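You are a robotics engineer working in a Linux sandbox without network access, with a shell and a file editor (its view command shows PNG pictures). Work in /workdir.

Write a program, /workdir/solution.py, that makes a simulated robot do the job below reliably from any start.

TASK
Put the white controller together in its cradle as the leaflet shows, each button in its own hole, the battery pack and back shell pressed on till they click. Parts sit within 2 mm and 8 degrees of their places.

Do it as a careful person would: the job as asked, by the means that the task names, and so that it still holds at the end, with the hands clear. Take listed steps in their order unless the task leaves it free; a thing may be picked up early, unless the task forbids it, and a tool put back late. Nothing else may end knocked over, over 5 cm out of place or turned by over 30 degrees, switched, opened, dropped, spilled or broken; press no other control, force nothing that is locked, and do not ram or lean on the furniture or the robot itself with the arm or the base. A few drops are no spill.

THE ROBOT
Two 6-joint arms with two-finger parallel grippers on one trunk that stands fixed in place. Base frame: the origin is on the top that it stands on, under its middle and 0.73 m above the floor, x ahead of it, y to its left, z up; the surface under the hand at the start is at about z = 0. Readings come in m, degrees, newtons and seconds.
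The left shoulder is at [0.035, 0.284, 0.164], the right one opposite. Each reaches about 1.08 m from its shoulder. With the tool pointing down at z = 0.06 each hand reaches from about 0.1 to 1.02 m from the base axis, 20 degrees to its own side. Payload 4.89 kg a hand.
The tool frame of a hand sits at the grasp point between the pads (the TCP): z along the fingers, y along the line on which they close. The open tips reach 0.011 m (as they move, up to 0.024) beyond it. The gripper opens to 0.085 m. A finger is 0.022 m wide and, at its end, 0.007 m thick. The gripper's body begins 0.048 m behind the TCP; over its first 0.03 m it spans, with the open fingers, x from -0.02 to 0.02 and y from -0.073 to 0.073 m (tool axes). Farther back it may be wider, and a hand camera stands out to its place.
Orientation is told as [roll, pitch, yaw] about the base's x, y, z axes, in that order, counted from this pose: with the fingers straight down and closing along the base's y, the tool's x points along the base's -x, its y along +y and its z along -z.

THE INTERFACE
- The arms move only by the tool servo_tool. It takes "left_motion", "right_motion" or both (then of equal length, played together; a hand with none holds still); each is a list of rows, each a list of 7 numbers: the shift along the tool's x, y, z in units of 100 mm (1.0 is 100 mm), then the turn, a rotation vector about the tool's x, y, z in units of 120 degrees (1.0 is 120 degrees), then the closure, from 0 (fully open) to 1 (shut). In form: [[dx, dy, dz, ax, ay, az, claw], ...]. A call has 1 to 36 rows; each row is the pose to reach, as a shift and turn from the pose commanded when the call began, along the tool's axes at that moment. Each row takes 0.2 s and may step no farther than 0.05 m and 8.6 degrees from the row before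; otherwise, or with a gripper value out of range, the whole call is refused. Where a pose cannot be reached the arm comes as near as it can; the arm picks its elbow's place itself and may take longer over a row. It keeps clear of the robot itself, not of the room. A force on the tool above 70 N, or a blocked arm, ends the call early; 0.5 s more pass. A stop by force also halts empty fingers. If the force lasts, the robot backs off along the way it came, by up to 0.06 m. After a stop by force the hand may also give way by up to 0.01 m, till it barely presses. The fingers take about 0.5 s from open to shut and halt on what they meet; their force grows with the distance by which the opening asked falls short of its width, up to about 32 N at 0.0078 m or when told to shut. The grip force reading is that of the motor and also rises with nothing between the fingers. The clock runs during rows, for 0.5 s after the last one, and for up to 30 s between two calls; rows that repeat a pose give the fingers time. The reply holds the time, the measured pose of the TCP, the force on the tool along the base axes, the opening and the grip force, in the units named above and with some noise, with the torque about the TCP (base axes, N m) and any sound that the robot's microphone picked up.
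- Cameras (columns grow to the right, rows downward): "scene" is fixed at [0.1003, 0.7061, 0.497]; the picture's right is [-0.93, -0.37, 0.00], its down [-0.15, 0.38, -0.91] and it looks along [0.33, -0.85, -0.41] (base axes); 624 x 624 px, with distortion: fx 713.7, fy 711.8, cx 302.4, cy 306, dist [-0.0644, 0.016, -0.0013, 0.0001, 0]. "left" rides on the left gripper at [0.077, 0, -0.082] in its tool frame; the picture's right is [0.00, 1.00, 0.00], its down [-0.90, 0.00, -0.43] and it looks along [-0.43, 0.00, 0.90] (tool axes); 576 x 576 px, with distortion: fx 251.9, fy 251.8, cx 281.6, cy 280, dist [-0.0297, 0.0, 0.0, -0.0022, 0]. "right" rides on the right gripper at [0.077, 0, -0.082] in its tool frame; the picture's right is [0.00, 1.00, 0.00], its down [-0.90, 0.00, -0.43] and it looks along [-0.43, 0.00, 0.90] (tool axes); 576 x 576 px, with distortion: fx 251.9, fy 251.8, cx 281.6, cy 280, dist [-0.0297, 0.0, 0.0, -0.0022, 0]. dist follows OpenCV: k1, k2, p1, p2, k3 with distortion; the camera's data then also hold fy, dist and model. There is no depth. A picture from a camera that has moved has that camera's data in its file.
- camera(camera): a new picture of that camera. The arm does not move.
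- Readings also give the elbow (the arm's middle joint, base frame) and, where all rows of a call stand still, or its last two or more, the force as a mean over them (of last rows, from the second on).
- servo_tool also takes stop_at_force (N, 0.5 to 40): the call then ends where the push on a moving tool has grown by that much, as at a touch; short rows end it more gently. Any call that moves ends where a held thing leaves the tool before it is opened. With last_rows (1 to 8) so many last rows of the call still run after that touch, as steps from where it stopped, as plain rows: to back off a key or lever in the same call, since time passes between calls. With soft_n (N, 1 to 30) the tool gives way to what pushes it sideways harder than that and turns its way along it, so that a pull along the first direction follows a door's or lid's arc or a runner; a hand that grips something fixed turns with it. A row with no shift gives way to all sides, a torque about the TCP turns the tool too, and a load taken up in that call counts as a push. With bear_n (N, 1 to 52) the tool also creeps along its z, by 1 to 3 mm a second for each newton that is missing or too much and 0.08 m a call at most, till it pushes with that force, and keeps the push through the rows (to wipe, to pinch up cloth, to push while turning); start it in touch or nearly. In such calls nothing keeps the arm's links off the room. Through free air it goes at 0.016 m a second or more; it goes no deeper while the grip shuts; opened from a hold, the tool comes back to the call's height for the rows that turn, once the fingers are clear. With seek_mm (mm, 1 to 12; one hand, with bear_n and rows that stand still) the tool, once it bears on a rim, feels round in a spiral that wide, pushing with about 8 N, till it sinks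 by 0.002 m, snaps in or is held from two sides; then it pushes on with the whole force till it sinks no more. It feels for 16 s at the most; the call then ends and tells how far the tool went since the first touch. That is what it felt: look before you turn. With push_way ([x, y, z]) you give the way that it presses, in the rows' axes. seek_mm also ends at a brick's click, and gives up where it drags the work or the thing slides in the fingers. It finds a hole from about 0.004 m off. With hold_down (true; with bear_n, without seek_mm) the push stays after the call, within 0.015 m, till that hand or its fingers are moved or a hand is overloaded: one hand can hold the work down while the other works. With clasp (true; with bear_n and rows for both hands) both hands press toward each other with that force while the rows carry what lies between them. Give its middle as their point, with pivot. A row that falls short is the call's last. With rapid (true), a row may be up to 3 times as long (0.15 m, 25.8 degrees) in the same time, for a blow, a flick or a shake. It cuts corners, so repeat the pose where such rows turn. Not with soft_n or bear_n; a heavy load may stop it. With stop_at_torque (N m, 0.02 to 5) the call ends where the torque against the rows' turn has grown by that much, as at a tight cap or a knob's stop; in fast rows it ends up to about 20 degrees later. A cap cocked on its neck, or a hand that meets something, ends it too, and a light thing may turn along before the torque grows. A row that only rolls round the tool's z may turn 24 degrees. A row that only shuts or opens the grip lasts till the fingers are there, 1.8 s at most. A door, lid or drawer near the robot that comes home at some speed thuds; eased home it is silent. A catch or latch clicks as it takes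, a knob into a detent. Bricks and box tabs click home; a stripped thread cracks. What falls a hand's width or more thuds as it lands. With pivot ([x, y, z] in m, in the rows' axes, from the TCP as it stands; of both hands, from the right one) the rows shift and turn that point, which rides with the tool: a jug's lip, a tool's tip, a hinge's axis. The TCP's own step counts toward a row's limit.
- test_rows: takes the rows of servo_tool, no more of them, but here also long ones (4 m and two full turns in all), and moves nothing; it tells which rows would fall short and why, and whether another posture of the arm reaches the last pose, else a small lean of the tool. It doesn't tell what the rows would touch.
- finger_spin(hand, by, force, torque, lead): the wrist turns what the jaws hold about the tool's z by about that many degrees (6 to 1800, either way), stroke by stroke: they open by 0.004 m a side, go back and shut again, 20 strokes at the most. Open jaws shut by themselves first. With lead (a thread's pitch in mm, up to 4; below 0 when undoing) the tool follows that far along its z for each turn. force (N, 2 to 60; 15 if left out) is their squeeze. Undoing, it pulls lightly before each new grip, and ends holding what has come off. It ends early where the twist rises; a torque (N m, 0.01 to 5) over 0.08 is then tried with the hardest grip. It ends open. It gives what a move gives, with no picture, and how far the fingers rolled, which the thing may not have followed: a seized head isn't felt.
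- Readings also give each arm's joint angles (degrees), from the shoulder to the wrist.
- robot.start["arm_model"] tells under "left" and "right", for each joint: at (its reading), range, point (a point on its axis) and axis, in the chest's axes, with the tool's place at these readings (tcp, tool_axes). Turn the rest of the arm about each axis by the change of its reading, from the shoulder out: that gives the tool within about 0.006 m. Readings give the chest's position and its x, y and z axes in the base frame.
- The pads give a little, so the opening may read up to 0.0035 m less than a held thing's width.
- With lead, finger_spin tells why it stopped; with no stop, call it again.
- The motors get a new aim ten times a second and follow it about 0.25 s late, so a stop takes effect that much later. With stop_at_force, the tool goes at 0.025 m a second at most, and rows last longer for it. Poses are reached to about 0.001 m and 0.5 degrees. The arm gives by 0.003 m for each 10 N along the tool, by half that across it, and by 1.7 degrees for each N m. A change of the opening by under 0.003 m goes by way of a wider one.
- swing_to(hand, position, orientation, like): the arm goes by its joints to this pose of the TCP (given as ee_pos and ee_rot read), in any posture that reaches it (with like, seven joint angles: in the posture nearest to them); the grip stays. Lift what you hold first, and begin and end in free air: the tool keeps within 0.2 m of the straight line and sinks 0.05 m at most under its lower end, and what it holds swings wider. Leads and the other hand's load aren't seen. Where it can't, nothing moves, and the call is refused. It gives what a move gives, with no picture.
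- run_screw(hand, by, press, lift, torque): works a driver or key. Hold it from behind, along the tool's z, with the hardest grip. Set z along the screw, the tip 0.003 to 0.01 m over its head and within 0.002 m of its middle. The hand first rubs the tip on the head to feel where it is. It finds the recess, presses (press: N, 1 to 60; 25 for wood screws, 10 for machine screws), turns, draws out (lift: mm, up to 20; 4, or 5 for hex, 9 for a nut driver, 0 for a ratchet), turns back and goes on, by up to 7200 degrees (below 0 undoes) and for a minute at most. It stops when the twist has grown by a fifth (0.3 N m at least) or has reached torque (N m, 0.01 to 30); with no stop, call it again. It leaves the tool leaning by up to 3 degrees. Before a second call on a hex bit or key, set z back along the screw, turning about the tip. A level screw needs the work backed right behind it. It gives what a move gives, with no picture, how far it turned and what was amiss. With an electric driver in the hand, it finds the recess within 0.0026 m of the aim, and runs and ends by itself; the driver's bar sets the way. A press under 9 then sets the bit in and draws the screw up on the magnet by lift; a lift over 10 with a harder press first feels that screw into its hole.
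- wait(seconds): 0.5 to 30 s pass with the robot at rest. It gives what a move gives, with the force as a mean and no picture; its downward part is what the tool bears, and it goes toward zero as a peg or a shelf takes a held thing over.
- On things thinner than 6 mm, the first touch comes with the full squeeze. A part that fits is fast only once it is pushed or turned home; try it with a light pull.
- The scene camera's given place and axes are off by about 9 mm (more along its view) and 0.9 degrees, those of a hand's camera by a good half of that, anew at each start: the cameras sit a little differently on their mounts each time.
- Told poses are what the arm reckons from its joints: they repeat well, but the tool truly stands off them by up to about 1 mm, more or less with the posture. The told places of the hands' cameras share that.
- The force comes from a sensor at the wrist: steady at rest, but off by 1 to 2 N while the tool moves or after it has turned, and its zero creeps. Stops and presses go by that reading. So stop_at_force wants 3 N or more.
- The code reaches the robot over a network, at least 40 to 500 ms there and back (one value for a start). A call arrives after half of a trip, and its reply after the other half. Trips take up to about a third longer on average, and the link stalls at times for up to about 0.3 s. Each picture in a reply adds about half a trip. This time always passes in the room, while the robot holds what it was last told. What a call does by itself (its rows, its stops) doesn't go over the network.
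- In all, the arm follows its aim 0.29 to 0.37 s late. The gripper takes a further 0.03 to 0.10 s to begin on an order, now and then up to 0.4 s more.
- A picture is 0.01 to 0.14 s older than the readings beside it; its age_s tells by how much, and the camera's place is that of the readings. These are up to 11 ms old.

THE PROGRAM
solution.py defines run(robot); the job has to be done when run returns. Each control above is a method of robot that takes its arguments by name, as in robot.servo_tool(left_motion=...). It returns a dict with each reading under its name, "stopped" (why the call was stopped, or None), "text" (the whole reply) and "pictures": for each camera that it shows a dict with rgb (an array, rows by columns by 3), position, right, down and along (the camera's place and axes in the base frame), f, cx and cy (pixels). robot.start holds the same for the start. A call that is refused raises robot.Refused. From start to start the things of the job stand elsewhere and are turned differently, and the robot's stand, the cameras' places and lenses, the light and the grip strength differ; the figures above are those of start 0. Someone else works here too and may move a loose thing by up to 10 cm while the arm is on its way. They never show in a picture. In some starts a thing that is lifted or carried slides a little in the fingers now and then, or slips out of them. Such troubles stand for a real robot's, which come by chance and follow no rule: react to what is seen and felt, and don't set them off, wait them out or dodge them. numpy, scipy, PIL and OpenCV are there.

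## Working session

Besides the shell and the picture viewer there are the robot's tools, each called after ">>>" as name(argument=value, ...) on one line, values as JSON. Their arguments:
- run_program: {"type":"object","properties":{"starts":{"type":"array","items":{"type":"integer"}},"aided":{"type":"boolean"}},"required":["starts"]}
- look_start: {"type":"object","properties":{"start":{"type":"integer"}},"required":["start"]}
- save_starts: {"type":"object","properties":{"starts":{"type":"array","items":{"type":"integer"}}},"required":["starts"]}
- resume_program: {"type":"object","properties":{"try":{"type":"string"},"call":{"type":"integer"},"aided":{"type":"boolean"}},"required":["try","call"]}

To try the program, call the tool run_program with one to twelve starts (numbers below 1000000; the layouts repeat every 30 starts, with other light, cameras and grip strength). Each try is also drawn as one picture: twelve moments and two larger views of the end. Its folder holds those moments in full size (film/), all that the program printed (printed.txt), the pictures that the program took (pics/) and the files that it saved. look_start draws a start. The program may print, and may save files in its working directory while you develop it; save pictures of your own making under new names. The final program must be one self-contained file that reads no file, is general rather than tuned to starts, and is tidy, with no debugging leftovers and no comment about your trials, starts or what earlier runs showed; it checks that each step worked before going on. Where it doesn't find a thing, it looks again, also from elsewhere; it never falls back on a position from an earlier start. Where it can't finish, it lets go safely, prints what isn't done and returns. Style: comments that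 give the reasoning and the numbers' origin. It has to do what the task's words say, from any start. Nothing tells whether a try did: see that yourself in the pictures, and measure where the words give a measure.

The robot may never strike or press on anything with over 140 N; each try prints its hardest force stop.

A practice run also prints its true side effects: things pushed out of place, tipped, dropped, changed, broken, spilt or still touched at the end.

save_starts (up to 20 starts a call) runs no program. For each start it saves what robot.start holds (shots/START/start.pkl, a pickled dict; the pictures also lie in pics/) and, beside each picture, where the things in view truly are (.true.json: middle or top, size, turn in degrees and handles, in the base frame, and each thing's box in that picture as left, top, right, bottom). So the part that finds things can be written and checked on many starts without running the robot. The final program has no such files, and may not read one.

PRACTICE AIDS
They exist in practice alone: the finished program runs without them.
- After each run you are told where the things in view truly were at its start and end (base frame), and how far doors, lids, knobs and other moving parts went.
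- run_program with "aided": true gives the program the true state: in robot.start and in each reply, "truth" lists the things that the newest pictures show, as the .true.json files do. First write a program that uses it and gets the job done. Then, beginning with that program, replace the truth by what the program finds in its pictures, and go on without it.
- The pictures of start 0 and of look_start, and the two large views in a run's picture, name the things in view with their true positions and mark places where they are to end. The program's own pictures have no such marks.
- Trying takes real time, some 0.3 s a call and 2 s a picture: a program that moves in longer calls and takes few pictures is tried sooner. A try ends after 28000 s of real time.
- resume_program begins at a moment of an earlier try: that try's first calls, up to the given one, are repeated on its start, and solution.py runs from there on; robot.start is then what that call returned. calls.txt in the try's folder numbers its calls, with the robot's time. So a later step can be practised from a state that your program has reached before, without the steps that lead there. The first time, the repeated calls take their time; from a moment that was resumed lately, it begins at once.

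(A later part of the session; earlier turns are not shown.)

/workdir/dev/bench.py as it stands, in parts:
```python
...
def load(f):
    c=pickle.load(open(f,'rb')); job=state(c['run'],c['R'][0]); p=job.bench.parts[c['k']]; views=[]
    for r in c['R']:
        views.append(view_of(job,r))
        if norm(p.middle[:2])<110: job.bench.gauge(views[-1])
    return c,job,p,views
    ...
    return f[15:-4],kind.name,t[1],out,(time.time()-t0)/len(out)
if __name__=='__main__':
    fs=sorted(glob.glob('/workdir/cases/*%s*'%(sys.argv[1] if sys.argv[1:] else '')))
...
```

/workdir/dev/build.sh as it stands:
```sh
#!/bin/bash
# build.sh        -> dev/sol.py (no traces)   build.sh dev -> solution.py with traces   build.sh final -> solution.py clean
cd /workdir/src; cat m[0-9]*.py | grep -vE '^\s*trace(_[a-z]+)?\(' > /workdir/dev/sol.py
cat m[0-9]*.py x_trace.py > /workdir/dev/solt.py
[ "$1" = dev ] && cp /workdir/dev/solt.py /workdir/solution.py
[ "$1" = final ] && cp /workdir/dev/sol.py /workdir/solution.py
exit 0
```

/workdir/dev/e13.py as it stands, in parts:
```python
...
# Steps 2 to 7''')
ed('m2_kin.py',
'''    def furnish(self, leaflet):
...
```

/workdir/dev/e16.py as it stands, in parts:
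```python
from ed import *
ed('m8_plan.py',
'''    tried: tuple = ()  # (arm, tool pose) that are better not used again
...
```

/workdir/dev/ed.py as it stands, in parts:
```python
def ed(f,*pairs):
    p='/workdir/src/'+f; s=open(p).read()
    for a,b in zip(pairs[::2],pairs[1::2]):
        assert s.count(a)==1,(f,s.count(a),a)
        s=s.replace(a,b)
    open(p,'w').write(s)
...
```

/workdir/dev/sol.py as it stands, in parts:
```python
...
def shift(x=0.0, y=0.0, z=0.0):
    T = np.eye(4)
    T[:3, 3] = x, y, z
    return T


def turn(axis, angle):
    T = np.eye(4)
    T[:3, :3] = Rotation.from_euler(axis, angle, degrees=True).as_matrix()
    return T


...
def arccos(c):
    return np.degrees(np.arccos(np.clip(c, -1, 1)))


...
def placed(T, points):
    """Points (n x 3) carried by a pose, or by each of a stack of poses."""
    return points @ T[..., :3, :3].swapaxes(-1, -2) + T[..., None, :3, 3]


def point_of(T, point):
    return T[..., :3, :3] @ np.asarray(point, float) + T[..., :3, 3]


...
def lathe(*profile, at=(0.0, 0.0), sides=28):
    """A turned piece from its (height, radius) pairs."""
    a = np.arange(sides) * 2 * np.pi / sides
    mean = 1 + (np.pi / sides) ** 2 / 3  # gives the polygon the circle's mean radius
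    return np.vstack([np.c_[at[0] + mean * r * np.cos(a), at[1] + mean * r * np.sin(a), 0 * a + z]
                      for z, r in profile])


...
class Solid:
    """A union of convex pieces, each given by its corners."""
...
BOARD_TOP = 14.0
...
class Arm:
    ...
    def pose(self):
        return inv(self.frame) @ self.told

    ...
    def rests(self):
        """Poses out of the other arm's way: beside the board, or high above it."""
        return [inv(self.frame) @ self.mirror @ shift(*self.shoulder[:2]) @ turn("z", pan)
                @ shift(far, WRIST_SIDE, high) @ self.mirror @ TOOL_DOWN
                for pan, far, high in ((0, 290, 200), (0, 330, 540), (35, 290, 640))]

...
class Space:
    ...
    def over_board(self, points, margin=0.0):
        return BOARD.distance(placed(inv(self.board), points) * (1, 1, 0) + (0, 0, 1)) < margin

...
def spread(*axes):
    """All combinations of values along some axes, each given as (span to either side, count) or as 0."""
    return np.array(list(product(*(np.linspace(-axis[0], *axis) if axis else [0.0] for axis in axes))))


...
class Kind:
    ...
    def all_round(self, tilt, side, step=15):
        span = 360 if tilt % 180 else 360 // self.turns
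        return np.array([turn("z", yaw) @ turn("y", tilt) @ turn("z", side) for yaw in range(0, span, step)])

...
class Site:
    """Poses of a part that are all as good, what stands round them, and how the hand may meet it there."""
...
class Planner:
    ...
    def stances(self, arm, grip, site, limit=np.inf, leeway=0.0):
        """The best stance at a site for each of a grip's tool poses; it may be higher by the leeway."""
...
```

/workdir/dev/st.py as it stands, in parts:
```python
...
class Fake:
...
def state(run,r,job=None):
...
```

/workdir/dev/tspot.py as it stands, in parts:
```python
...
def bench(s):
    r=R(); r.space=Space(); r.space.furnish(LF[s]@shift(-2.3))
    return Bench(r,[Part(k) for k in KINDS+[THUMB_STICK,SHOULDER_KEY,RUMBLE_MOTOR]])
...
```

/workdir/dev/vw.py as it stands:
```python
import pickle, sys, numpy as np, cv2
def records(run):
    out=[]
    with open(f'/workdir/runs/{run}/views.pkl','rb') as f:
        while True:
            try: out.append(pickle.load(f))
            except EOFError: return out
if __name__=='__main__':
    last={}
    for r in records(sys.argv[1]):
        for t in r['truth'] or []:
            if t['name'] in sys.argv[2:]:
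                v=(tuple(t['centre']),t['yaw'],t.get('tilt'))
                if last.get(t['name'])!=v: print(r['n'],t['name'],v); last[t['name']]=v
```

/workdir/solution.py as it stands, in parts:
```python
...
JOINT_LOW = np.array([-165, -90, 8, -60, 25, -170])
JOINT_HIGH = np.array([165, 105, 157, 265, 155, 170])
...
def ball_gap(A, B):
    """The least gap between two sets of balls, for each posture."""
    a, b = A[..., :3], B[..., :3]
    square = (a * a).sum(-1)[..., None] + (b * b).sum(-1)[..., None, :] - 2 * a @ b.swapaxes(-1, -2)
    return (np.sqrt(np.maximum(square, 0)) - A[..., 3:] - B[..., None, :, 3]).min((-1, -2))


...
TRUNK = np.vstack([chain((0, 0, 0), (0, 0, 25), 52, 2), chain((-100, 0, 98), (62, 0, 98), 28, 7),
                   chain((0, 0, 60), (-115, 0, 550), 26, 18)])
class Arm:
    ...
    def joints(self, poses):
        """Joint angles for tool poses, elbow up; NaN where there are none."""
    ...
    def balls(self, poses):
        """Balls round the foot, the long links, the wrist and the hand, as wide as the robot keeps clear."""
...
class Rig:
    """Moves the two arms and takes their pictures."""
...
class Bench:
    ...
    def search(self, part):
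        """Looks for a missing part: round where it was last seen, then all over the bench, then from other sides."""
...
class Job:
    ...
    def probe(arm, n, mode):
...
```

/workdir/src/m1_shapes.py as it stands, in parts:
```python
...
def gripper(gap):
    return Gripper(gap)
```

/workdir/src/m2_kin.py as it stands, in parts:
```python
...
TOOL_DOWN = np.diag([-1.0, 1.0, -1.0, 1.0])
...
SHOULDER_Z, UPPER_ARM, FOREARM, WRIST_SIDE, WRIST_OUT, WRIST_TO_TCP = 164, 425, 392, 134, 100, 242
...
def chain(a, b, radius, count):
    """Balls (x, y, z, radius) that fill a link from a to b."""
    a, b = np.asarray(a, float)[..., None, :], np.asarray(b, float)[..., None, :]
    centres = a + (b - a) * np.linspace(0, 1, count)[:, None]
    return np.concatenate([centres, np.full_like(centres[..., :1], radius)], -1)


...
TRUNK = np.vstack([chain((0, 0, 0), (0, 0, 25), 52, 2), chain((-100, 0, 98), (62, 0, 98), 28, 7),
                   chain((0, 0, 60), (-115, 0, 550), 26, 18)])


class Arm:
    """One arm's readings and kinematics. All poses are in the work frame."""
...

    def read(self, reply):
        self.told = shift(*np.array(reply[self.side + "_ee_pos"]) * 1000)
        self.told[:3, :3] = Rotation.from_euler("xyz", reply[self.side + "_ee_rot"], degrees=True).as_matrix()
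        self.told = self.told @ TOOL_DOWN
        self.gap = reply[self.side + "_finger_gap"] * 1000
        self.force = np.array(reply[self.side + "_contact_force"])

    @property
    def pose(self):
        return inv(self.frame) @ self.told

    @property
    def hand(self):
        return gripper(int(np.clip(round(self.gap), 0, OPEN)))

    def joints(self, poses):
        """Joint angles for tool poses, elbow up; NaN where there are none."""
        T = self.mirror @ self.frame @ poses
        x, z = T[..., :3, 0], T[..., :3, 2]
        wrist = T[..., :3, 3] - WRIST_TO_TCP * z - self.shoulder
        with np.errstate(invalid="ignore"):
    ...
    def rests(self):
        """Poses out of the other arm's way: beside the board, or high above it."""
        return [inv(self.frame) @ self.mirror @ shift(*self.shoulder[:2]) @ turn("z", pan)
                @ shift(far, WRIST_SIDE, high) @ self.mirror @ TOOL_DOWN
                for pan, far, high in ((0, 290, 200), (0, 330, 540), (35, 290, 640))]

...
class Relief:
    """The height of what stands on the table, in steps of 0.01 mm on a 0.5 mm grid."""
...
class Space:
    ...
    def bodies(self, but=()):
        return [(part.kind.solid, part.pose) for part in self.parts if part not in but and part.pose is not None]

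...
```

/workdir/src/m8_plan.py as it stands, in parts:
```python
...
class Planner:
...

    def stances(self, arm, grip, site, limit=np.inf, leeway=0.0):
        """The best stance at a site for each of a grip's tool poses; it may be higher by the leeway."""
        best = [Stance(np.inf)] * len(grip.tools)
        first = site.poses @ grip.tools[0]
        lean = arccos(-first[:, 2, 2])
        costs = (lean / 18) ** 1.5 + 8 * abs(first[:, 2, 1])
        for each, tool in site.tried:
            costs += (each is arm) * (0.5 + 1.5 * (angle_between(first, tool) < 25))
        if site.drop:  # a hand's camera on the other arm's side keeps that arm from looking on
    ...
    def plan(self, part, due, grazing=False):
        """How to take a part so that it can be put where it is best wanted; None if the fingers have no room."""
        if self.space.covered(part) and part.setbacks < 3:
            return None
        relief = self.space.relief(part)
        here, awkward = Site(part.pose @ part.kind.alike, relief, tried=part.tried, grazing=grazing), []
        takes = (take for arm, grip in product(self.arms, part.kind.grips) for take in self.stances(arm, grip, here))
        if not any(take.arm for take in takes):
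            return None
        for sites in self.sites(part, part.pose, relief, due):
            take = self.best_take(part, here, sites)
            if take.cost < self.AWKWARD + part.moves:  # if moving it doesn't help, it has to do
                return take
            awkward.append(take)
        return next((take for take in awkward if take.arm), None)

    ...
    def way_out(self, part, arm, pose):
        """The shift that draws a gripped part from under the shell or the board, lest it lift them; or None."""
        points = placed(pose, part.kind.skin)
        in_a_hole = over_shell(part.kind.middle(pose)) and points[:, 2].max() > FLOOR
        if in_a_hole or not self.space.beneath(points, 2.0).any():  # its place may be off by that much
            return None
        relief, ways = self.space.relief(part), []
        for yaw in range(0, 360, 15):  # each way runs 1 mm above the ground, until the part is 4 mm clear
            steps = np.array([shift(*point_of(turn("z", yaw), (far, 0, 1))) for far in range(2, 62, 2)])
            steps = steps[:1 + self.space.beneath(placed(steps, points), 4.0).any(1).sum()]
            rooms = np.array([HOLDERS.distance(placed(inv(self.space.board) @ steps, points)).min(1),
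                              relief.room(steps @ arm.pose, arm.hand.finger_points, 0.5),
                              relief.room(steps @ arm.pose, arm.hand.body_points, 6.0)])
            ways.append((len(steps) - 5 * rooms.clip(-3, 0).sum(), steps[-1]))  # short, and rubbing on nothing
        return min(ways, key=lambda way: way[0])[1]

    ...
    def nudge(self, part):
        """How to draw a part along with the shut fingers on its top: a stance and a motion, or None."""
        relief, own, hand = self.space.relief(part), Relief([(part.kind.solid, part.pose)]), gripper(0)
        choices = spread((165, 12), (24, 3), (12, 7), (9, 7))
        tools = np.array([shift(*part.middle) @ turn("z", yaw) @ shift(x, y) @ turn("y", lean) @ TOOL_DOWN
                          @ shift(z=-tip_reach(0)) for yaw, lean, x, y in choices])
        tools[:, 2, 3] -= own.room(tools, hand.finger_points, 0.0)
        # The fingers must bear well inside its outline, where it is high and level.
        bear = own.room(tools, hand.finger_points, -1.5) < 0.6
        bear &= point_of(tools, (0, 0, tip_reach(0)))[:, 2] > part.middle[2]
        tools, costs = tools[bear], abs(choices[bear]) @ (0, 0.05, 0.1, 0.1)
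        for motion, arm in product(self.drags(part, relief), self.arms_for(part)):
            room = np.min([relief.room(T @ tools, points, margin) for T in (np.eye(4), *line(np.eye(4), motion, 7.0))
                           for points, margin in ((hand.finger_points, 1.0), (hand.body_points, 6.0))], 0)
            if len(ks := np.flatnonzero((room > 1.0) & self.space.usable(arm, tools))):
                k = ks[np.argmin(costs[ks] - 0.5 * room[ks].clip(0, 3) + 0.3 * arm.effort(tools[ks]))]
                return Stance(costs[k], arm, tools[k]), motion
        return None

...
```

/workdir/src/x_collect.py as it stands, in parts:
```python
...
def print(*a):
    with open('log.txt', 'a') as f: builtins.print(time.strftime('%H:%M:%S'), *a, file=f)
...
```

```bash
cd /workdir && cp dev/final_v2.py solution.py; cd dev && cat > pr2.py <<'EOF'
from st import *
import re, collections
out=pickle.load(open('../runs/033_start113/probe.pkl','rb')); f=Fake(pickle.load(open('../runs/033_start113/start.pkl','rb'))); rig=Rig(f); L,R=rig.arms
D=[]
for side,mode,P,other,t,(r,a,yaw,lean) in out:
    arm=L if side=='left' else R
    m=re.search(r'fall short: row ([\d, ]+)\(row \d+: ([^;]*);',t)
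    bad=set(int(x) for x in m.group(1).replace(',',' ').split()) if m else set()
    n=len(P); last=list(range(n-5,n+1)); G=P[-6:]
    foot,links,wrist,hand=arm.balls(G); q=arm.joints(G); moving=np.concatenate([links,wrist,hand],1)
    ob=arm.other.balls(other)
    D.append(dict(side=side,mode=mode,r=r,a=a,yaw=yaw,lean=lean,ok=not bad&set(last),first=min(bad)-n if bad else None,why=m and m.group(2),
      j=(12+3*np.minimum(q-JOINT_LOW,JOINT_HIGH-q)).min(),hf=ball_gap(hand,foot).min(),hl=ball_gap(hand,links).min(),wr=ball_gap(wrist,np.concatenate([foot,links[:,:17]],1)).min(),
      tr=ball_gap(moving,TRUNK).min(),of=ball_gap(moving,ob[0]).min(),ol=ball_gap(moving,np.concatenate(ob[1:])).min(),t=t))
if __name__=='__main__':
  for key in sorted({(d['side'],d['mode']) for d in D}):
    S=[d for d in D if (d['side'],d['mode'])==key]; print(key,len(S),sum(d['ok'] for d in S),collections.Counter(d['why'] for d in S if not d['ok']))
    for name in ('j','hf','hl','wr','tr','of','ol'):
        T=[d for d in S if min(('j','hf','hl','wr','tr','of','ol'),key=d.get)==name]
        if T: print('   ',name,' '.join('%d:%d/%d'%(lo,sum(d['ok'] for d in T if lo<=d[name]<lo+5),sum(lo<=d[name]<lo+5 for d in T)) for lo in range(-15,45,5)))
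    print('    by r',' '.join('%d:%d/%d'%(lo,sum(d['ok'] for d in S if lo<=d['r']<lo+5),sum(lo<=d['r']<lo+5 for d in S)) for lo in range(85,135,5)))
EOF
python3 pr2.py
```

```text
('left', 'L0') 250 99 Counter({"the arm would meet the robot's body": 151})
    j -15:0/0 -10:0/0 -5:0/2 0:0/0 5:0/0 10:4/4 15:1/1 20:0/0 25:1/1 30:0/0 35:0/0 40:0/0
    hf -15:0/6 -10:0/6 -5:1/6 0:2/9 5:2/5 10:4/5 15:4/4 20:3/3 25:1/1 30:1/1 35:1/1 40:1/1
    hl -15:4/17 -10:6/23 -5:6/20 0:6/11 5:7/14 10:7/10 15:8/14 20:5/10 25:8/12 30:5/5 35:5/5 40:1/1
    tr -15:0/0 -10:0/0 -5:0/0 0:0/0 5:0/0 10:0/0 15:0/0 20:0/0 25:0/0 30:1/1 35:0/0 40:0/0
    by r 85:0/9 90:0/12 95:0/11 100:0/21 105:4/28 110:7/23 115:14/34 120:17/26 125:30/46 130:27/40
('right', 'L1') 120 40 Counter({'the arm would meet the other arm': 44, "the arm would meet the robot's body": 36})
    j -15:0/0 -10:0/0 -5:0/0 0:0/0 5:0/0 10:1/1 15:0/0 20:0/0 25:0/0 30:0/0 35:0/0 40:0/0
    tr -15:0/1 -10:0/0 -5:0/0 0:0/0 5:0/0 10:0/0 15:0/0 20:0/0 25:0/0 30:0/0 35:0/0 40:0/0
    of -15:0/3 -10:0/5 -5:1/5 0:2/10 5:1/4 10:2/3 15:1/3 20:2/2 25:0/1 30:0/0 35:1/1 40:1/1
    ol -15:5/14 -10:1/7 -5:0/4 0:2/7 5:5/8 10:3/4 15:4/4 20:4/4 25:1/1 30:1/1 35:0/0 40:0/0
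    by r 85:0/1 90:0/4 95:0/9 100:0/8 105:1/7 110:1/9 115:4/12 120:7/19 125:13/27 130:14/24
('right', 'L2') 120 47 Counter({"the arm would meet the robot's body": 41, 'the arm would meet the other arm': 32})
    tr -15:1/1 -10:0/0 -5:0/0 0:0/0 5:0/0 10:1/1 15:0/0 20:0/0 25:0/0 30:0/0 35:0/0 40:0/0
    of -15:0/6 -10:0/7 -5:1/8 0:1/4 5:1/4 10:2/4 15:2/2 20:2/2 25:3/3 30:1/1 35:0/0 40:2/2
    ol -15:3/10 -10:3/9 -5:2/9 0:3/8 5:2/3 10:2/4 15:3/3 20:4/4 25:2/2 30:2/2 35:1/1 40:0/0
    by r 85:0/3 90:0/10 95:0/7 100:0/6 105:1/9 110:4/11 115:4/12 120:16/23 125:11/18 130:11/21
('right', 'R0') 100 41 Counter({"the arm would meet the robot's body": 59})
    j -15:0/0 -10:0/0 -5:0/0 0:0/0 5:1/1 10:1/1 15:0/0 20:0/0 25:0/0 30:0/0 35:1/1 40:1/1
    hf -15:0/1 -10:0/1 -5:1/3 0:0/1 5:0/4 10:2/3 15:0/2 20:1/2 25:0/0 30:0/0 35:1/1 40:0/0
    hl -15:2/10 -10:3/10 -5:0/2 0:5/8 5:3/4 10:5/6 15:1/3 20:1/2 25:3/3 30:4/5 35:2/2 40:1/1
    tr -15:0/0 -10:0/0 -5:0/0 0:0/0 5:0/0 10:0/0 15:0/0 20:0/0 25:0/0 30:0/0 35:0/0 40:0/0
    by r 85:0/1 90:0/6 95:0/1 100:0/7 105:1/8 110:4/12 115:4/13 120:9/14 125:12/15 130:11/23
```

```bash
cd /workdir/dev && sed -n 60,138p ../src/m1_shapes.py; cat > pr3.py <<'EOF'
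from pr2 import *
H=gripper(24); rows=[]
for d,(side,mode,P,other,t,_) in zip(D,out):
    c=np.array([60,420 if mode[0]=='L' else -420])
    pts=placed(P[-1],H.finger_points); rr=norm(pts[:,:2]-c,axis=1); k=rr.argmin()
    b=placed(P[-1],H.body_points); rb=norm(b[:,:2]-c,axis=1)
    d.update(rf=rr[k],zf=pts[k,2],rb=rb.min(),zb=b[rb.argmin(),2],m=min(d['j'],d['hl'],d['wr'],d['tr'],d['ol']))
if __name__=='__main__':
  for d in sorted([d for d in D if d['m']>8 and d['rf']<112],key=lambda d:d['rf']): print('%s%s r%.0f a%.0f l%.0f rf%.1f z%.0f rb%.0f z%.0f m%.0f hf%.0f %s %s'%(d['side'][0],d['mode'],d['r'],d['a'],d['lean'],d['rf'],d['zf'],d['rb'],d['zb'],d['m'],min(d['hf'],d['of']),'OK' if d['ok'] else d['why'][-5:],d['first'] or ''))
EOF
python3 pr3.py | pr -2 -t -w 170
```

```text
SHELL_RIBS = Solid(
    *[lathe((FLOOR, 7.2), (36, 7.2), at=hole, sides=12) for hole in BUTTON_HOLES.values()],
    *both_sides(box((37.6, 39.6), (36, 60), (FLOOR, 38.4)),  # behind a shoulder key
                box((-55, -39), (44.5, 46.5), (FLOOR, 41)),  # round a motor
                box((-55, -39), (65.5, 67.5), (FLOOR, 41)),
                box((-33, -31), (51, 61), (FLOOR, 40.5)),
                box((-63, -61), (51, 61), (FLOOR, 40.5))))

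BOARD = Solid(box((-115, 165), (-320, 320), (0, BOARD_TOP)))
BOARD_TILES = Solid(*[box((x, x + 70), (y, y + 80), (BOARD_TOP - 1, BOARD_TOP))  # small, as the lens bends long edges
                      for x in range(-115, 165, 70) for y in range(-320, 320, 80)])
# What is fixed on the work board, all of it black: the cradle and the parts' holders.
HOLDERS = Solid(
    box((45.5, 53), (-20, 20), (BOARD_TOP, 37)),
    box((-37, -29.5), (-18, 18), (BOARD_TOP, 37)),
    *both_sides(box((-53, -28), (78.5, 86), (BOARD_TOP, 37)), box((-60, -36), (28, 74), (BOARD_TOP, 30))),
    *[lathe((BOARD_TOP, 9.3), (19, 9.3), at=(-60, y), sides=12) for y in (135, 172.5, 210, 247.5)],
    *[lathe((BOARD_TOP, 12.5), (19, 12.5), at=(0, y), sides=12) for y in (140, 195)],
    *[box((63, 97), (y - 12.5, y + 12.5), (BOARD_TOP, 20)) for y in (142.5, 197.5)],
    *both_sides(box((97, 137), (36, 44), (BOARD_TOP, 23))))
# An A3 sheet that leans back on a stand; the origin is the middle of its lower edge.
LEAN_BACK = 140 / 265
LEAFLET = Solid(np.vstack([box((0, 193), (-210, 210), [0]), box([140], (-210, 210), [265])]))
SHEET = Solid(*[box((0, 3), (y, y + 35), (0, 265)) @ [[1, 0, 0], [0, 1, 0], [LEAN_BACK, 0, 1]]
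                for y in range(-210, 210, 35)])

BUTTON = Solid(lathe((0, 3.5), (1.4, 4.85), (9.5, 4.85)), lathe((9.5, 6.2), (17.6, 6.2)))
STICK = Solid(lathe((0, 7.4), (1.2, 8.5), (4, 8.5)), lathe((4, 4), (9.6, 4)),
              lathe((9.6, 4.5), (14, 9.1), (18.1, 9.1)), lathe((18.1, 12.5), (19.5, 12.5)),
              lathe((19.5, 5.5), (28.1, 5.5)))
CROSS = Solid(chamfered((-11.7, 11.7), (-4, 4), 8.4, 1.1), chamfered((-4, 4), (-11.7, 11.7), 8.4, 1.1),
              lathe((8.4, 14.9), (9.7, 14.9)), lathe((9.7, 6), (18, 6)))
KEY = Solid(chamfered((-1.2, 1.2), (-17.5, 17.5), 12.7, 0.8), chamfered((1.2, 7.7), (-14.5, 14.5), 12.7, 1.2))
MOTOR = Solid(along_x(lathe((-9.1, 9), (9.1, 9)), 9), along_x(lathe((-13.5, 7.2), (13.5, 7.2)), 9))
CIRCUIT = Solid(box((-26, 26), (-66, 66), (0, 1.6)), box((12.5, 25.5), (-7, 7), (1.6, 11)),
                *both_sides(box((-23, -21), (17.5, 24), (1.6, 5)), box((11, 13), (17.5, 24), (1.6, 5)),  # clips
                            box((-21, -15), (23.7, 25.7), (1.6, 5)), box((5, 11), (23.7, 25.7), (1.6, 5)),
                            lathe((1.6, 2.1), (1.75, 2.1), at=(20, 16), sides=8)))  # holes, as marks
BATTERY = Solid(box((-15, 15), (-23, 23), (0, 10)), *both_sides(box((-13, 13), (16.5, 19.5), (10, 10.15))))
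BACK = Solid(*shell_slab((0, 14.4)), chamfered((-21, 19), (-28, 28), 9.3, 2.5) * (1, 1, -1) + (0, 0, 23.7))


def over_shell(points, margin=0.0):
    """Whether points lie within the shell's outline, seen from above."""
    return SHELL_FLOOR.distance(points * (1, 1, 0) + (0, 0, FLOOR - 1)) < margin


def tip_reach(gap):
    """How far the finger tips reach beyond the TCP: they swing on a 57 mm link."""
    return np.sqrt(57.0 ** 2 - (gap / 2 - 5.9) ** 2) - 32.7


class Gripper:
    """The hand's shape in the tool frame, at one opening."""

    def __init__(self, gap):
        y, tip = gap / 2, tip_reach(gap)
        pad = np.vstack([box((-11, 11), (y, y + 7), (tip - 37.5, tip - 2)), box((-9, 9), (y, y + 7), [tip])])
        back = box((-8, 8), (y + 7, y + 13), (tip - 40, tip - 6))
        links = np.vstack([box((-16, 16), (y, y + 31), [tip - 38]), box((-20, 20), (y, y + 34), [tip - 55]),
                           box((-20, 20), (8, 73), [-78]), box((-20, 20), [73], [-52])])
        palm = np.vstack([box((-20, 20), (-22, 22), [-48]), lathe((-72, 38), (-142, 38), sides=12)])
        camera = [box((64, 103), (-15, 15), (-128, -75)), box((30, 64), (-15, 15), (-135, -115))]
        self.fingers = Solid(*both_sides(pad, back))
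        self.body = Solid(*both_sides(links), palm, *camera)
        self.in_sight = Solid(*both_sides(pad, back, links), palm)

    @cached_property
    def finger_points(self):
        return self.fingers.skin(2.5)

    @cached_property
    def body_points(self):
        return self.body.skin(11.0)


@lru_cache(maxsize=None)
def gripper(gap):
    return Gripper(gap)
lL0 r87 a-35 l54 rf73.9 z18 rb96 z45 m10 hf-0  body -8				     lL0 r120 a37 l52 rf98.8 z20 rb98 z46 m15 hf-0 OK
lL0 r87 a23 l54 rf74.3 z17 rb97 z45 m10 hf1  body -8				     lL0 r106 a-85 l45 rf99.0 z19 rb102 z153 m14 hf27  body -5
rL2 r89 a-5 l54 rf75.5 z17 rb96 z45 m25 hf-0  body -6				     lL0 r120 a-8 l39 rf99.4 z20 rb97 z152 m8 hf3 OK
rL1 r91 a-29 l58 rf77.4 z18 rb99 z44 m27 hf2  body -6				     rL2 r111 a-19 l52 rf99.4 z17 rb120 z152 m44 hf26 OK
rR0 r92 a-75 l51 rf78.0 z17 rb96 z152 m11 hf1  body -9				     rL1 r107 a8 l49 rf99.8 z17 rb113 z153 m32 hf29  body -5
lL0 r92 a6 l55 rf78.5 z18 rb100 z45 m15 hf3  body -7				     lL0 r108 a-33 l47 rf100.3 z17 rb108 z153 m11 hf29 OK
lL0 r90 a31 l50 rf80.1 z17 rb95 z153 m9 hf10  body -7				     lL0 r108 a18 l51 rf100.3 z17 rb119 z152 m26 hf30  body -5
rL2 r93 a-34 l55 rf80.4 z18 rb103 z45 m30 hf6  body -6				     lL0 r117 a-5 l52 rf100.4 z17 rb112 z46 m28 hf15 OK
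lL0 r96 a6 l47 rf81.3 z17 rb90 z153 m10 hf1  body -7				     lL0 r106 a-80 l47 rf100.4 z17 rb110 z153 m19 hf29 OK
rL1 r99 a-11 l-22 rf81.6 z16 rb83 z52 m10 hf-7	body -6				     rR0 r109 a-84 l45 rf100.5 z19 rb104 z153 m18 hf28	body -4
rL2 r90 a-44 l49 rf81.9 z17 rb95 z153 m18 hf11	body -6				     lL0 r107 a19 l44 rf100.6 z19 rb103 z153 m8 hf28  body -5
rL2 r100 a-8 l45 rf82.4 z17 rb88 z153 m12 hf-5	body -5				     lL0 r110 a-56 l51 rf100.7 z17 rb119 z152 m27 hf31	body -5
lL0 r99 a-65 l44 rf82.7 z19 rb86 z153 m8 hf0  body -8				     rL2 r125 a-23 l49 rf101.0 z20 rb92 z63 m12 hf-6  body -2
lL0 r104 a-72 l52 rf82.7 z20 rb85 z46 m10 hf-13	 body -8			     rL1 r123 a-29 l-29 rf101.2 z19 rb94 z61 m18 hf1 OK
lL0 r97 a4 l57 rf82.9 z18 rb103 z44 m9 hf6  body -7				     rR0 r107 a-76 l54 rf101.2 z17 rb127 z152 m28 hf32 OK
rL2 r92 a-59 l48 rf83.1 z17 rb95 z153 m11 hf12	body -5				     rR0 r117 a22 l56 rf101.3 z18 rb114 z45 m32 hf16  body -5
rR0 r103 a17 l57 rf84.1 z20 rb91 z44 m16 hf-8  body -7				     rR0 r115 a-46 l49 rf101.5 z17 rb114 z153 m9 hf24  body -4
lL0 r104 a23 l53 rf84.2 z20 rb88 z46 m13 hf-10	body -7				     rL1 r111 a-15 l-30 rf101.6 z17 rb115 z51 m30 hf24 OK
lL0 r100 a-55 l48 rf84.9 z17 rb97 z153 m15 hf3	body -7				     rL2 r124 a-8 l34 rf101.7 z20 rb96 z60 m14 hf2 OK
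rL2 r99 a-9 l47 rf85.0 z17 rb95 z153 m20 hf7  body -5				     lL0 r106 a29 l57 rf101.9 z18 rb130 z44 m28 hf33 OK
lL0 r97 a-10 l55 rf85.3 z18 rb109 z45 m11 hf12	body -6				     lL0 r116 a-37 l56 rf101.9 z18 rb120 z45 m21 hf22 OK
lL0 r92 a-11 l53 rf85.4 z17 rb107 z152 m11 hf15	 body -6			     rL1 r124 a-28 l-28 rf102.2 z19 rb94 z74 m18 hf2 OK
rL1 r91 a-4 l51 rf85.9 z17 rb102 z153 m24 hf15	body -6				     rL1 r124 a25 l51 rf102.4 z20 rb101 z47 m26 hf2  body -6
rL1 r102 a1 l49 rf86.2 z17 rb99 z47 m17 hf3  body -5				     rL1 r123 a11 l45 rf102.6 z20 rb103 z48 m25 hf6  body -5
rL1 r102 a-2 l-18 rf87.8 z16 rb93 z51 m9 hf5  body -6				     rR0 r126 a-79 l43 rf102.6 z20 rb97 z58 m10 hf-0 OK
lL0 r98 a-59 l52 rf88.3 z17 rb109 z152 m18 hf18	 body -7			     rL2 r126 a-80 l49 rf102.7 z20 rb97 z55 m14 hf-2 OK
rL1 r105 a-52 l57 rf88.3 z18 rb101 z44 m13 hf4	body -5				     lL0 r119 a-24 l42 rf102.8 z19 rb103 z153 m23 hf17 OK
rL1 r97 a-20 l51 rf88.8 z17 rb108 z152 m27 hf19	 body -5			     rL1 r123 a-28 l-16 rf102.9 z18 rb93 z75 m13 hf5 OK
lL0 r108 a24 l45 rf89.1 z20 rb94 z48 m11 hf-2  body -7				     lL0 r115 a17 l46 rf103.0 z17 rb111 z153 m26 hf28  body -4
rR0 r105 a-48 l43 rf89.2 z19 rb91 z153 m13 hf5	body -7				     lL0 r120 a-84 l47 rf103.4 z17 rb111 z48 m27 hf15 OK
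rL1 r106 a-2 l45 rf89.7 z17 rb95 z153 m18 hf6  body -5				     rR0 r119 a-55 l52 rf103.5 z17 rb117 z46 m32 hf20  body -4
lL0 r109 a-44 l44 rf89.9 z20 rb93 z49 m10 hf-2	body -6				     rR0 r112 a14 l54 rf103.5 z17 rb128 z152 m31 hf34  body -5
rR0 r109 a-54 l55 rf90.4 z20 rb98 z45 m20 hf-0	body -7				     lL0 r116 a-73 l55 rf103.6 z18 rb125 z45 m25 hf29  body -4
rR0 r104 a-71 l58 rf90.5 z18 rb110 z44 m26 hf13	 body -7			     lL0 r121 a-38 l38 rf103.7 z19 rb96 z152 m17 hf16 OK
rL1 r109 a34 l40 rf90.5 z20 rb88 z152 m10 hf-1	body -7				     lL0 r110 a-61 l48 rf103.9 z17 rb115 z153 m24 hf33	body -4
lL0 r106 a33 l49 rf90.8 z17 rb103 z153 m19 hf10	 body -7			     rL2 r126 a-67 l-28 rf104.0 z19 rb95 z74 m19 hf3  body -1
rL2 r101 a-19 l-29 rf90.8 z17 rb104 z51 m27 hf13  body -5			     lL0 r115 a27 l42 rf104.0 z19 rb102 z153 m19 hf30 OK
lL0 r100 a17 l50 rf91.4 z17 rb108 z153 m10 hf21	 body -6			     rL2 r124 a-25 l42 rf104.0 z20 rb105 z153 m27 hf10 OK
lL0 r104 a17 l58 rf92.2 z18 rb116 z44 m18 hf19	body -6				     rL2 r114 a-21 l36 rf104.1 z18 rb87 z151 m9 hf27 OK
lL0 r111 a-72 l54 rf92.3 z20 rb98 z46 m21 hf0  body -7				     rL2 r126 a12 l-27 rf104.4 z19 rb98 z62 m22 hf6 OK
rL2 r109 a-39 l-22 rf92.5 z16 rb96 z52 m20 hf6	body -5				     rR0 r111 a40 l44 rf104.5 z19 rb106 z153 m11 hf32 OK
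lL0 r103 a-10 l51 rf92.9 z17 rb110 z153 m21 hf21  body -4			     lL0 r111 a-84 l51 rf104.7 z17 rb122 z153 m25 hf34 OK
rL1 r108 a-29 l-28 rf93.4 z17 rb102 z51 m20 hf12 OK				     lL0 r117 a-40 l53 rf104.8 z17 rb125 z46 m24 hf29 OK
rR0 r102 a21 l54 rf93.6 z17 rb118 z152 m22 hf24	 body -6			     rL2 r119 a-77 l49 rf105.0 z17 rb118 z153 m16 hf26 OK
rR0 r107 a-37 l42 rf93.7 z19 rb92 z153 m12 hf16	 body -6			     rL1 r129 a12 l32 rf105.0 z20 rb91 z85 m10 hf-0 OK
rR0 r112 a39 l50 rf94.6 z17 rb103 z47 m22 hf7  body -6				     lL0 r117 a-22 l55 rf105.1 z18 rb127 z45 m26 hf30 OK
lL0 r104 a25 l47 rf94.9 z17 rb103 z153 m18 hf24	 body -6			     lL0 r127 a36 l49 rf105.3 z20 rb105 z47 m17 hf7 OK
rL2 r110 a-21 l38 rf96.1 z19 rb86 z152 m10 hf18 OK				     rR0 r124 a-83 l50 rf105.5 z20 rb111 z47 m25 hf14 OK
rR0 r110 a-35 l44 rf96.1 z19 rb98 z153 m18 hf18	 body -5			     lL0 r120 a16 l44 rf105.5 z19 rb109 z153 m27 hf24 OK
lL0 r115 a-41 l41 rf96.2 z20 rb94 z152 m10 hf4	body -5				     lL0 r111 a13 l57 rf105.6 z18 rb134 z44 m30 hf37 OK
lL0 r113 a-25 l46 rf96.2 z17 rb103 z153 m20 hf8	 body -4			     rL2 r118 a-63 l44 rf105.8 z19 rb109 z153 m21 hf29 OK
lL0 r106 a29 l42 rf96.7 z19 rb94 z153 m9 hf24  body -6				     rL1 r130 a20 l37 rf106.1 z20 rb92 z78 m16 hf-0  body -1
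rR0 r109 a-53 l45 rf97.0 z19 rb101 z153 m19 hf22  body -6			     rL1 r127 a39 l38 rf106.1 z20 rb103 z152 m12 hf9  body -7
rR0 r114 a27 l54 rf97.1 z18 rb106 z45 m26 hf8  body -6				     rR0 r127 a-61 l49 rf106.3 z20 rb108 z47 m20 hf10 OK
rL2 r112 a-17 l46 rf97.3 z17 rb105 z153 m30 hf17 OK				     rL1 r120 a13 l-14 rf106.4 z15 rb106 z112 m19 hf22 OK
rL2 r109 a-77 l51 rf97.4 z17 rb115 z153 m13 hf24  body -5			     lL0 r118 a16 l58 rf106.6 z18 rb130 z44 m30 hf33 OK
lL0 r109 a-54 l53 rf97.6 z17 rb119 z152 m19 hf25  body -5			     rR0 r119 a25 l37 rf106.8 z18 rb92 z151 m9 hf30 OK
lL0 r114 a-40 l56 rf97.6 z18 rb109 z45 m28 hf11	 body -5			     rL2 r125 a-6 l-14 rf107.1 z15 rb103 z68 m22 hf15 OK
rL1 r114 a30 l44 rf97.6 z19 rb102 z153 m26 hf11	 body -6			     lL0 r126 a18 l52 rf107.3 z20 rb112 z46 m23 hf14 OK
lL0 r103 a27 l55 rf97.7 z18 rb125 z45 m23 hf29	body -5				     rR0 r120 a15 l45 rf107.5 z17 rb113 z153 m9 hf31 OK
lL0 r107 a35 l55 rf98.0 z18 rb124 z45 m28 hf28 OK				     rL1 r125 a-29 l-24 rf107.6 z17 rb108 z52 m29 hf18 OK
lL0 r104 a19 l56 rf98.2 z18 rb126 z45 m27 hf29	body -5				     rL2 r115 a-51 l46 rf107.7 z17 rb114 z153 m31 hf36 OK
lL0 r105 a-44 l50 rf98.3 z17 rb113 z153 m17 hf28  body -5			     lL0 r128 a-41 l48 rf107.9 z20 rb109 z48 m20 hf11 OK
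rR0 r118 a-60 l48 rf98.5 z20 rb102 z47 m22 hf5	body -5				     rL2 r121 a-36 l40 rf107.9 z19 rb101 z152 m25 hf29 OK
rL1 r119 a-41 l50 rf98.5 z20 rb100 z47 m19 hf2	body -4				     lL0 r121 a37 l49 rf108.1 z17 rb122 z153 m16 hf30  body -15
lL0 r107 a17 l53 rf98.5 z17 rb122 z152 m21 hf29	 body -4			     lL0 r129 a25 l39 rf108.2 z20 rb107 z152 m14 hf12 OK
lL0 r115 a-6 l43 rf108.7 z19 rb107 z153 m13 hf36 OK				     rR0 r129 a-50 l35 rf110.9 z18 rb98 z150 m14 hf19 OK
lL0 r131 a9 l56 rf108.8 z20 rb107 z47 m11 hf7 OK				     lL0 r118 a-68 l41 rf110.9 z19 rb106 z153 m16 hf38 OK
rL2 r125 a-29 l-21 rf109.0 z16 rb112 z52 m36 hf23 OK				     lL0 r127 a-9 l55 rf111.0 z18 rb123 z45 m33 hf26 OK
rR0 r118 a22 l42 rf109.0 z19 rb105 z153 m19 hf36 OK				     rL1 r127 a22 l56 rf111.1 z18 rb123 z45 m42 hf25 OK
lL0 r130 a17 l56 rf109.1 z20 rb112 z45 m17 hf12 OK				     rL2 r121 a-44 l44 rf111.6 z19 rb113 z153 m34 hf39 OK
rL2 r135 a-73 l57 rf109.2 z18 rb74 z68 m10 hf-13  body -5			     rL1 r130 a-5 l-15 rf111.6 z15 rb107 z71 m10 hf18 OK
rL2 r121 a-21 l-15 rf109.3 z15 rb108 z113 m22 hf25 OK				     rL1 r121 a-14 l35 rf111.6 z18 rb91 z150 m9 hf30 OK
rR0 r127 a22 l45 rf109.4 z19 rb114 z153 m27 hf20 OK				     rL2 r122 a-4 l-9 rf111.8 z14 rb99 z111 m13 hf25 OK
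rR0 r118 a-58 l40 rf109.4 z19 rb102 z152 m15 hf36 OK				     lL0 r130 a-72 l32 rf111.9 z18 rb94 z149 m12 hf22 OK
rR0 r115 a-0 l51 rf109.7 z17 rb127 z153 m31 hf39 OK				     rL2 r123 a-58 l-30 rf112.0 z17 rb125 z51 m35 hf35 OK
rL2 r124 a-3 l-15 rf110.1 z15 rb112 z113 m26 hf26 OK				     rL1 r134 a-44 l-23 rf112.0 z19 rb102 z88 m14 hf12 OK
rR0 r120 a-0 l55 rf110.1 z18 rb135 z45 m39 hf39 OK				     lL0 r120 a4 l53 rf112.0 z17 rb135 z152 m38 hf42 OK
rL2 r128 a-33 l-16 rf110.5 z15 rb109 z51 m21 hf20 OK				     rL1 r123 a13 l-7 rf112.0 z14 rb97 z110 m11 hf24 r arm -3
```

```bash
cd /workdir/dev && cat > fs.py <<'EOF'
from st import *
run='032_start113'; R=records(run); job=state(run,R[22]); rig=job.rig; sp=job.space
L,Rr=rig.arms
for p in job.bench.parts: p.pose=None; p.in_hand=None; p.seat=None
rng=np.random.default_rng(0)
for arg in sys.argv[1:]:
  n,rest=map(int,arg.split(','))
  p=job.bench.parts[n]; k=p.kind; tilt,side=[(0,0),*k.rests][rest]; print(k.name,tilt)
  As=np.arange(-90,21,15)
  print('     '+' '.join('%9d'%y for y in As))
  for r in (104,110,116,122,130,140):
    row=[]
    for an in As:
        x,y=60+r*np.cos(np.radians(an)),420+r*np.sin(np.radians(an))
        for a in rig.arms: a.load=None; a.told=a.frame@a.rests()[0]; a.gap=85
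        at=point_of(inv(L.frame),(x,y,0))
        T=k.all_round(tilt,side,10); T=T[rng.integers(len(T))]@shift(*-k.solid.middle)
        on=sp.over_board(at[None]).any()
        T=shift(*at[:2],on*BOARD_TOP-placed(T,k.solid.corners)[:,2].min())@T
        p.pose=T; p.last_seen=p.middle
        relief=sp.relief(p); here=Site(p.pose@k.alike,relief)
        s=''
        for a in rig.arms:
            S=[t for g in k.grips for t in job.planner.stances(a,g,here) if t.arm]
            rf=[norm(placed(L.frame@t.tool,gripper(round(t.opening)).finger_points)[:,:2]-(60,420),axis=1).min() for t in S]
            s+=('%4d'%max(rf) if S else '   -')+'/'
        row.append(s[:-1])
    print('%4d '%r+' '.join(row),flush=True)
  p.pose=None
EOF
(python3 fs.py 2,0 2,1 4,0 > /tmp/a.txt &  python3 fs.py 6,0 6,1 4,1 2,3 > /tmp/b.txt; wait); cat /tmp/a.txt /tmp/b.txt
```

```text
purple button 0
           -90       -75       -60       -45       -30       -15         0        15
 104   95/   -   95/  91   95/ 100    -/ 100    -/  99   96/ 101   96/ 101   96/   -
 110  106/  98  105/  93  105/ 106  105/ 105   99/ 103  105/ 106  101/ 106  104/ 106
 116  110/ 105  110/ 110  110/ 112  107/ 109  104/ 103  111/ 112  106/ 111  108/ 113
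 122  115/ 109  118/ 116  118/ 118  110/ 110  105/ 102  118/ 113  116/ 117  119/ 115
 130  122/ 117  121/ 124  122/ 127  113/ 112    -/   -  127/ 126  122/ 122  123/ 118
 140  128/ 128  128/ 132  128/ 133    -/ 120  128/ 128  133/ 134  130/ 135  134/ 127
purple button 90
           -90       -75       -60       -45       -30       -15         0        15
 104   90/   -    -/   -   91/   -    -/   -    -/  87    -/  99   93/  93   92/  92
 110    -/   -    -/   -    -/   -    -/ 100    -/   -   97/  97   95/  95    -/   -
 116    -/   -    -/ 100  104/ 105    -/ 101    -/   -   98/  99    -/   -  106/   -
 122  103/   -  105/   -  104/ 101    -/   -    -/   -  114/ 116  105/ 108  109/   -
 130  117/   -  120/ 120  108/ 109    -/   -    -/   -  108/ 108  116/ 134  117/   -
 140  136/   -  118/ 120  124/ 126    -/   -  122/ 128  130/ 136  125/ 131  120/   -
thumb stick 0
           -90       -75       -60       -45       -30       -15         0        15
 104    -/   -    -/  91    -/  91    -/  94    -/  95    -/  94    -/  95    -/   -
 110    -/   -    -/  99    -/  98    -/  98    -/ 103    -/ 104    -/ 102    -/ 104
 116  106/   -  107/ 103  106/ 106  106/ 109  106/ 105  107/ 106  102/ 105   99/ 106
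 122  112/   -  113/ 109  112/ 114  113/ 112  112/ 111  113/ 112  108/ 109  104/ 115
 130  119/ 114  117/ 117  119/ 123  119/ 120  119/ 116  121/ 116  116/ 115  112/ 115
 140  123/ 123  123/ 127  124/ 133  123/ 127  124/ 126  129/ 120  126/ 120  126/ 120
cross pad 0
           -90       -75       -60       -45       -30       -15         0        15
 104    -/   -    -/   -    -/   -    -/   -    -/   -    -/  91    -/  96    -/   -
 110   98/   -   98/  93   94/ 101    -/  99   96/ 101   94/ 104   99/  99  101/ 104
 116  106/ 100  107/ 107  107/ 107  105/ 108  102/ 103  106/ 109  106/ 109  106/ 106
 122  112/ 105  111/ 111  111/ 114  113/ 113  104/ 104  112/ 115  113/ 116  112/ 115
 130  122/   -  119/ 119  119/ 122  114/ 114    -/   -  119/ 122  121/ 123  120/ 122
 140  130/ 123  129/ 126  129/ 132    -/ 116  130/ 132  129/ 132  131/ 133  129/ 132
cross pad 66
           -90       -75       -60       -45       -30       -15         0        15
 104  109/   -    -/   -  101/   -    -/   -    -/   -  108/ 108    -/   -  102/ 105
 110   88/  99  102/   -    -/ 105    -/  99  104/ 104    -/ 102    -/   -   98/   -
 116  108/ 111  106/ 106    -/ 112   97/ 101    -/   -  116/ 117  103/ 103  111/ 113
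 122  110/   -  111/   -  113/ 112  116/ 120    -/   -  123/ 124  124/ 125  114/ 116
 130  127/   -  122/ 125  123/ 122  101/ 101    -/ 122  116/ 118  135/ 136  122/ 124
 140  145/   -  130/ 132  141/ 143    -/   -  130/ 130  123/ 132  131/ 118  135/ 123
thumb stick 77
           -90       -75       -60       -45       -30       -15         0        15
 104    -/   -    -/  90    -/ 110  107/ 107  101/ 101    -/   -    -/   -   91/  91
 110  117/   -  113/ 112    -/ 104    -/   -    -/ 107    -/   -  104/ 112  111/ 111
 116  118/ 115  100/   -  119/ 119    -/ 116    -/ 106  110/ 113  113/   -  124/ 126
 122    -/ 111  112/ 118  119/ 117  107/ 107    -/   -  117/ 118  102/ 116  122/   -
 130  127/ 125  130/ 130  134/ 135    -/   -    -/  99  118/ 118  127/ 116  124/ 125
 140  133/   -  133/ 140  130/ 132  121/ 126  132/ 138  125/ 127  137/ 122  135/ 134
purple button 180
           -90       -75       -60       -45       -30       -15         0        15
 104   88/   -   88/  92   88/  92   86/  91   88/  92   88/  92   88/  92   88/   -
 110   97/  91   97/  96   98/ 105   97/ 104   97/ 101   97/ 104   94/ 105   98/ 104
 116  102/  97  102/ 102  104/ 107  103/ 106  103/ 101  103/ 109  100/ 107  101/ 109
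 122  110/ 102  110/ 113  110/ 116  107/ 108  103/ 103  109/ 112  108/ 112  108/ 115
 130  121/ 110  121/ 121  121/ 124  114/ 111    -/   -  124/ 116  123/ 116  123/ 116
 140  126/ 121  127/ 131  127/ 131    -/ 118  127/ 127  128/ 125  126/ 126  133/ 126
```

```bash
cd /workdir/dev && cat ed.py && python3 - <<'EOF'
from ed import *
ed('m2_kin.py','''                   chain((0, 0, 60), (-115, 0, 550), 26, 18)])
''','''                   chain((0, 0, 60), (-115, 0, 550), 26, 18)])
# What the robot keeps the fingers out of round an arm's foot, as test_rows tells it.
FOOT_ZONE = Solid(lathe((0, 103), (30, 103)))
''','''    @property
    def hand(self):''','''    @property
    def foot(self):
        return inv(self.frame) @ self.mirror @ shift(*self.shoulder[:2])

    @property
    def hand(self):''','''        return [inv(self.frame) @ self.mirror @ shift(*self.shoulder[:2]) @ turn("z", pan)
                @ shift(far, WRIST_SIDE, high) @ self.mirror @ TOOL_DOWN
''','''        return [self.foot @ turn("z", pan) @ shift(far, WRIST_SIDE, high) @ self.mirror @ TOOL_DOWN
''')
ed('m8_plan.py','''    def stances(self, arm, grip''','''    def obstacles(self, part):
        """The relief that the fingers have to keep off as they go for a part."""
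        return Relief(self.space.bodies([part]) + [(FOOT_ZONE, arm.foot) for arm in self.arms], self.space.fixed)

    def stances(self, arm, grip''','''        relief = self.space.relief(part)
        here, awkward''','''        relief = self.obstacles(part)
        here, awkward''','''        relief, ways = self.space.relief(part), []''','''        relief, ways = self.obstacles(part), []''',
'''        relief, own, hand = self.space.relief(part), Relief(''','''        relief, own, hand = self.obstacles(part), Relief(''',
'''spread((165, 12), (24, 3), (12, 7), (9, 7))''','''spread((165, 12), (46, 5), (12, 7), (9, 7))''')
EOF
./build.sh; cat > fs2.py <<'EOF'
from st import *
run='032_start113'; R=records(run); job=state(run,R[22]); rig=job.rig; sp=job.space
L,Rr=rig.arms
for p in job.bench.parts: p.pose=None; p.in_hand=None; p.seat=None
rng=np.random.default_rng(0)
for arg in sys.argv[1:]:
  n,rest=map(int,arg.split(','))
  p=job.bench.parts[n]; k=p.kind; tilt,side=[(0,0),*k.rests][rest]; print(k.name,tilt)
  As=(-90,-70,-50,-15,0,15); tm=0
  print('     '+' '.join('%14d'%y for y in As))
  for r in (102,106,110,116,122,130,140):
    row=[]
    for an in As:
        x,y=60+r*np.cos(np.radians(an)),420+r*np.sin(np.radians(an))
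        for a in rig.arms: a.load=None; a.told=a.frame@a.rests()[0]; a.gap=85
        at=point_of(inv(L.frame),(x,y,0))
        T=k.all_round(tilt,side,10); T=T[rng.integers(len(T))]@shift(*-k.solid.middle)
        on=sp.over_board(at[None]).any()
        T=shift(*at[:2],on*BOARD_TOP-placed(T,k.solid.corners)[:,2].min())@T
        p.pose=T; p.last_seen=p.middle
        st=job.planner.plan(p,True) or job.planner.plan(p,True,True)
        if st: s='take %s %d'%(st.arm.side[0],norm(placed(L.frame@st.tool,gripper(round(st.opening)).finger_points)[:,:2]-(60,420),axis=1).min())
        else:
            t=time.time(); g=job.planner.nudge(p); tm=max(tm,time.time()-t)
            s='-' if not g else 'nud %s l%d %+d'%(g[0].arm.side[0],round(arccos(-g[0].tool[2,2])),norm(point_of(L.frame@g[1],p.middle)[:2]-(60,420))-r)
        row.append('%14s'%s)
    print('%4d '%r+' '.join(row),flush=True)
  p.pose=None; print('max nudge time %.1f'%tm)
EOF
(python3 fs2.py 2,0 2,1 4,0 > /tmp/a.txt 2>&1 &  python3 fs2.py 6,0 4,1 7,0 > /tmp/b.txt 2>&1; wait); cat /tmp/a.txt /tmp/b.txt
```

```text
def ed(f,*pairs):
    p='/workdir/src/'+f; s=open(p).read()
    for a,b in zip(pairs[::2],pairs[1::2]):
        assert s.count(a)==1,(f,s.count(a),a)
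        s=s.replace(a,b)
    open(p,'w').write(s)
def between(f,a,b,new):
    p='/workdir/src/'+f; s=open(p).read(); assert s.count(a)==1,(f,a); i=s.index(a); j=len(s) if b is None else s.index(b,i)
    open(p,'w').write(s[:i]+new+s[j:])
purple button 0
                -90            -70            -50            -15              0             15
 102              -              -  nud r l23 +13              -              -              -
 106  nud l l46 +13  nud l l46 +13  nud l l46 +13  nud l l46 +13  nud l l46 +13  nud l l46 +13
 110     take l 104     take r 105     take l 104     take r 106     take r 106     take r 106
 116     take l 106     take l 107     take r 105     take r 105     take r 107     take r 106
 122     take l 109     take l 110     take r 108     take r 108     take r 105     take r 107
 130     take l 115     take r 109     take r 115     take r 107     take r 108     take r 107
 140     take l 122     take r 123     take r 117     take r 115     take r 115     take r 115
max nudge time 5.6
purple button 90
                -90            -70            -50            -15              0             15
 102              -              -              -              -              -              -
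 106              -              -  nud l l46 +13              -  nud r l23 +13  nud l l46 +13
 110     take l 102  nud r l23 +13  nud r l23 +13  nud r l23 +13  nud l l46 +13              -
 116     take l 103  nud l l46 +13  nud l l46 +11  nud l l46 +13  nud l l46 +13     take l 104
 122     take l 106     take l 106     take l 114     take r 103  nud l l46 +13     take l 108
 130     take l 106     take l 106     take l 108     take l 118     take l 119     take l 113
 140     take l 124     take l 119     take r 116     take l 111     take l 127     take l 126
max nudge time 3.9
thumb stick 0
                -90            -70            -50            -15              0             15
 102  nud l l46 +13  nud l l46 +13  nud l l46 +13  nud l l46 +13  nud l l46 +13  nud l l46 +13
 106  nud l l46 +13  nud l l46 +13  nud l l46 +13  nud l l46 +13  nud l l46 +13  nud l l46 +13
 110  nud l l46 +13      take r 96     take r 100      take r 97     take r 104     take r 103
 116     take l 102     take l 102     take r 106     take r 105     take r 106     take r 106
 122     take l 106     take l 106     take r 108     take r 108     take r 105     take r 108
 130     take l 114     take l 111     take r 112     take r 108     take r 107     take r 108
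 140     take l 116     take r 123     take r 122     take r 115     take r 114     take r 115
max nudge time 0.9
cross pad 0
                -90            -70            -50            -15              0             15
 102              -  nud r l23 +13  nud r l23 +13  nud r l23 +13  nud l l46 +13              -
 106              -  nud r l23 +13  nud r l23 +13  nud l l46 +13  nud r l23 +13  nud l l46 +13
 110  nud l l46 +13  nud l l46 +13  nud l l46 +13     take r 102     take r 103  nud l l46 +13
 116     take l 105     take l 105     take r 105     take r 105     take r 106     take r 106
 122     take l 106     take l 107     take r 112     take r 110     take r 108     take r 106
 130     take l 117     take r 110     take r 112     take r 112     take r 113     take r 114
 140     take l 121     take r 130     take r 118     take r 118     take r 121     take r 120
max nudge time 5.5
thumb stick 77
                -90            -70            -50            -15              0             15
 102              -              -              -              -     take r 106              -
 106     take l 106              -     take l 104              -     take r 104     take l 105
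 110     take l 114              -     take r 114              -     take l 111              -
 116     take l 113     take l 106  nud l l46 +11     take r 113     take l 106     take l 115
 122     take r 106     take l 116     take l 125     take r 122     take l 105     take l 111
 130     take l 111     take l 111     take l 116     take r 130     take l 130     take l 122
 140     take l 128     take r 141     take l 121     take r 131     take l 132     take l 129
max nudge time 0.5
shoulder key 0
                -90            -70            -50            -15              0             15
 102              -     take r 105              -              -     take r 107              -
 106  nud l l46 +13  nud r l23 +13  nud l l46 +13     take r 107     take r 106  nud l l46 +13
 110     take l 106     take l 106     take r 105     take l 103  nud l l46 +13     take r 108
 116     take l 108     take l 103     take l 103  nud l l46 +13     take r 109     take l 108
 122     take l 108     take l 115     take r 108     take r 106     take l 112     take l 106
 130     take l 117     take l 117     take r 113     take r 119     take r 120     take l 119
 140     take l 128     take r 122     take r 108     take r 129     take r 132     take l 124
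max nudge time 5.9
```

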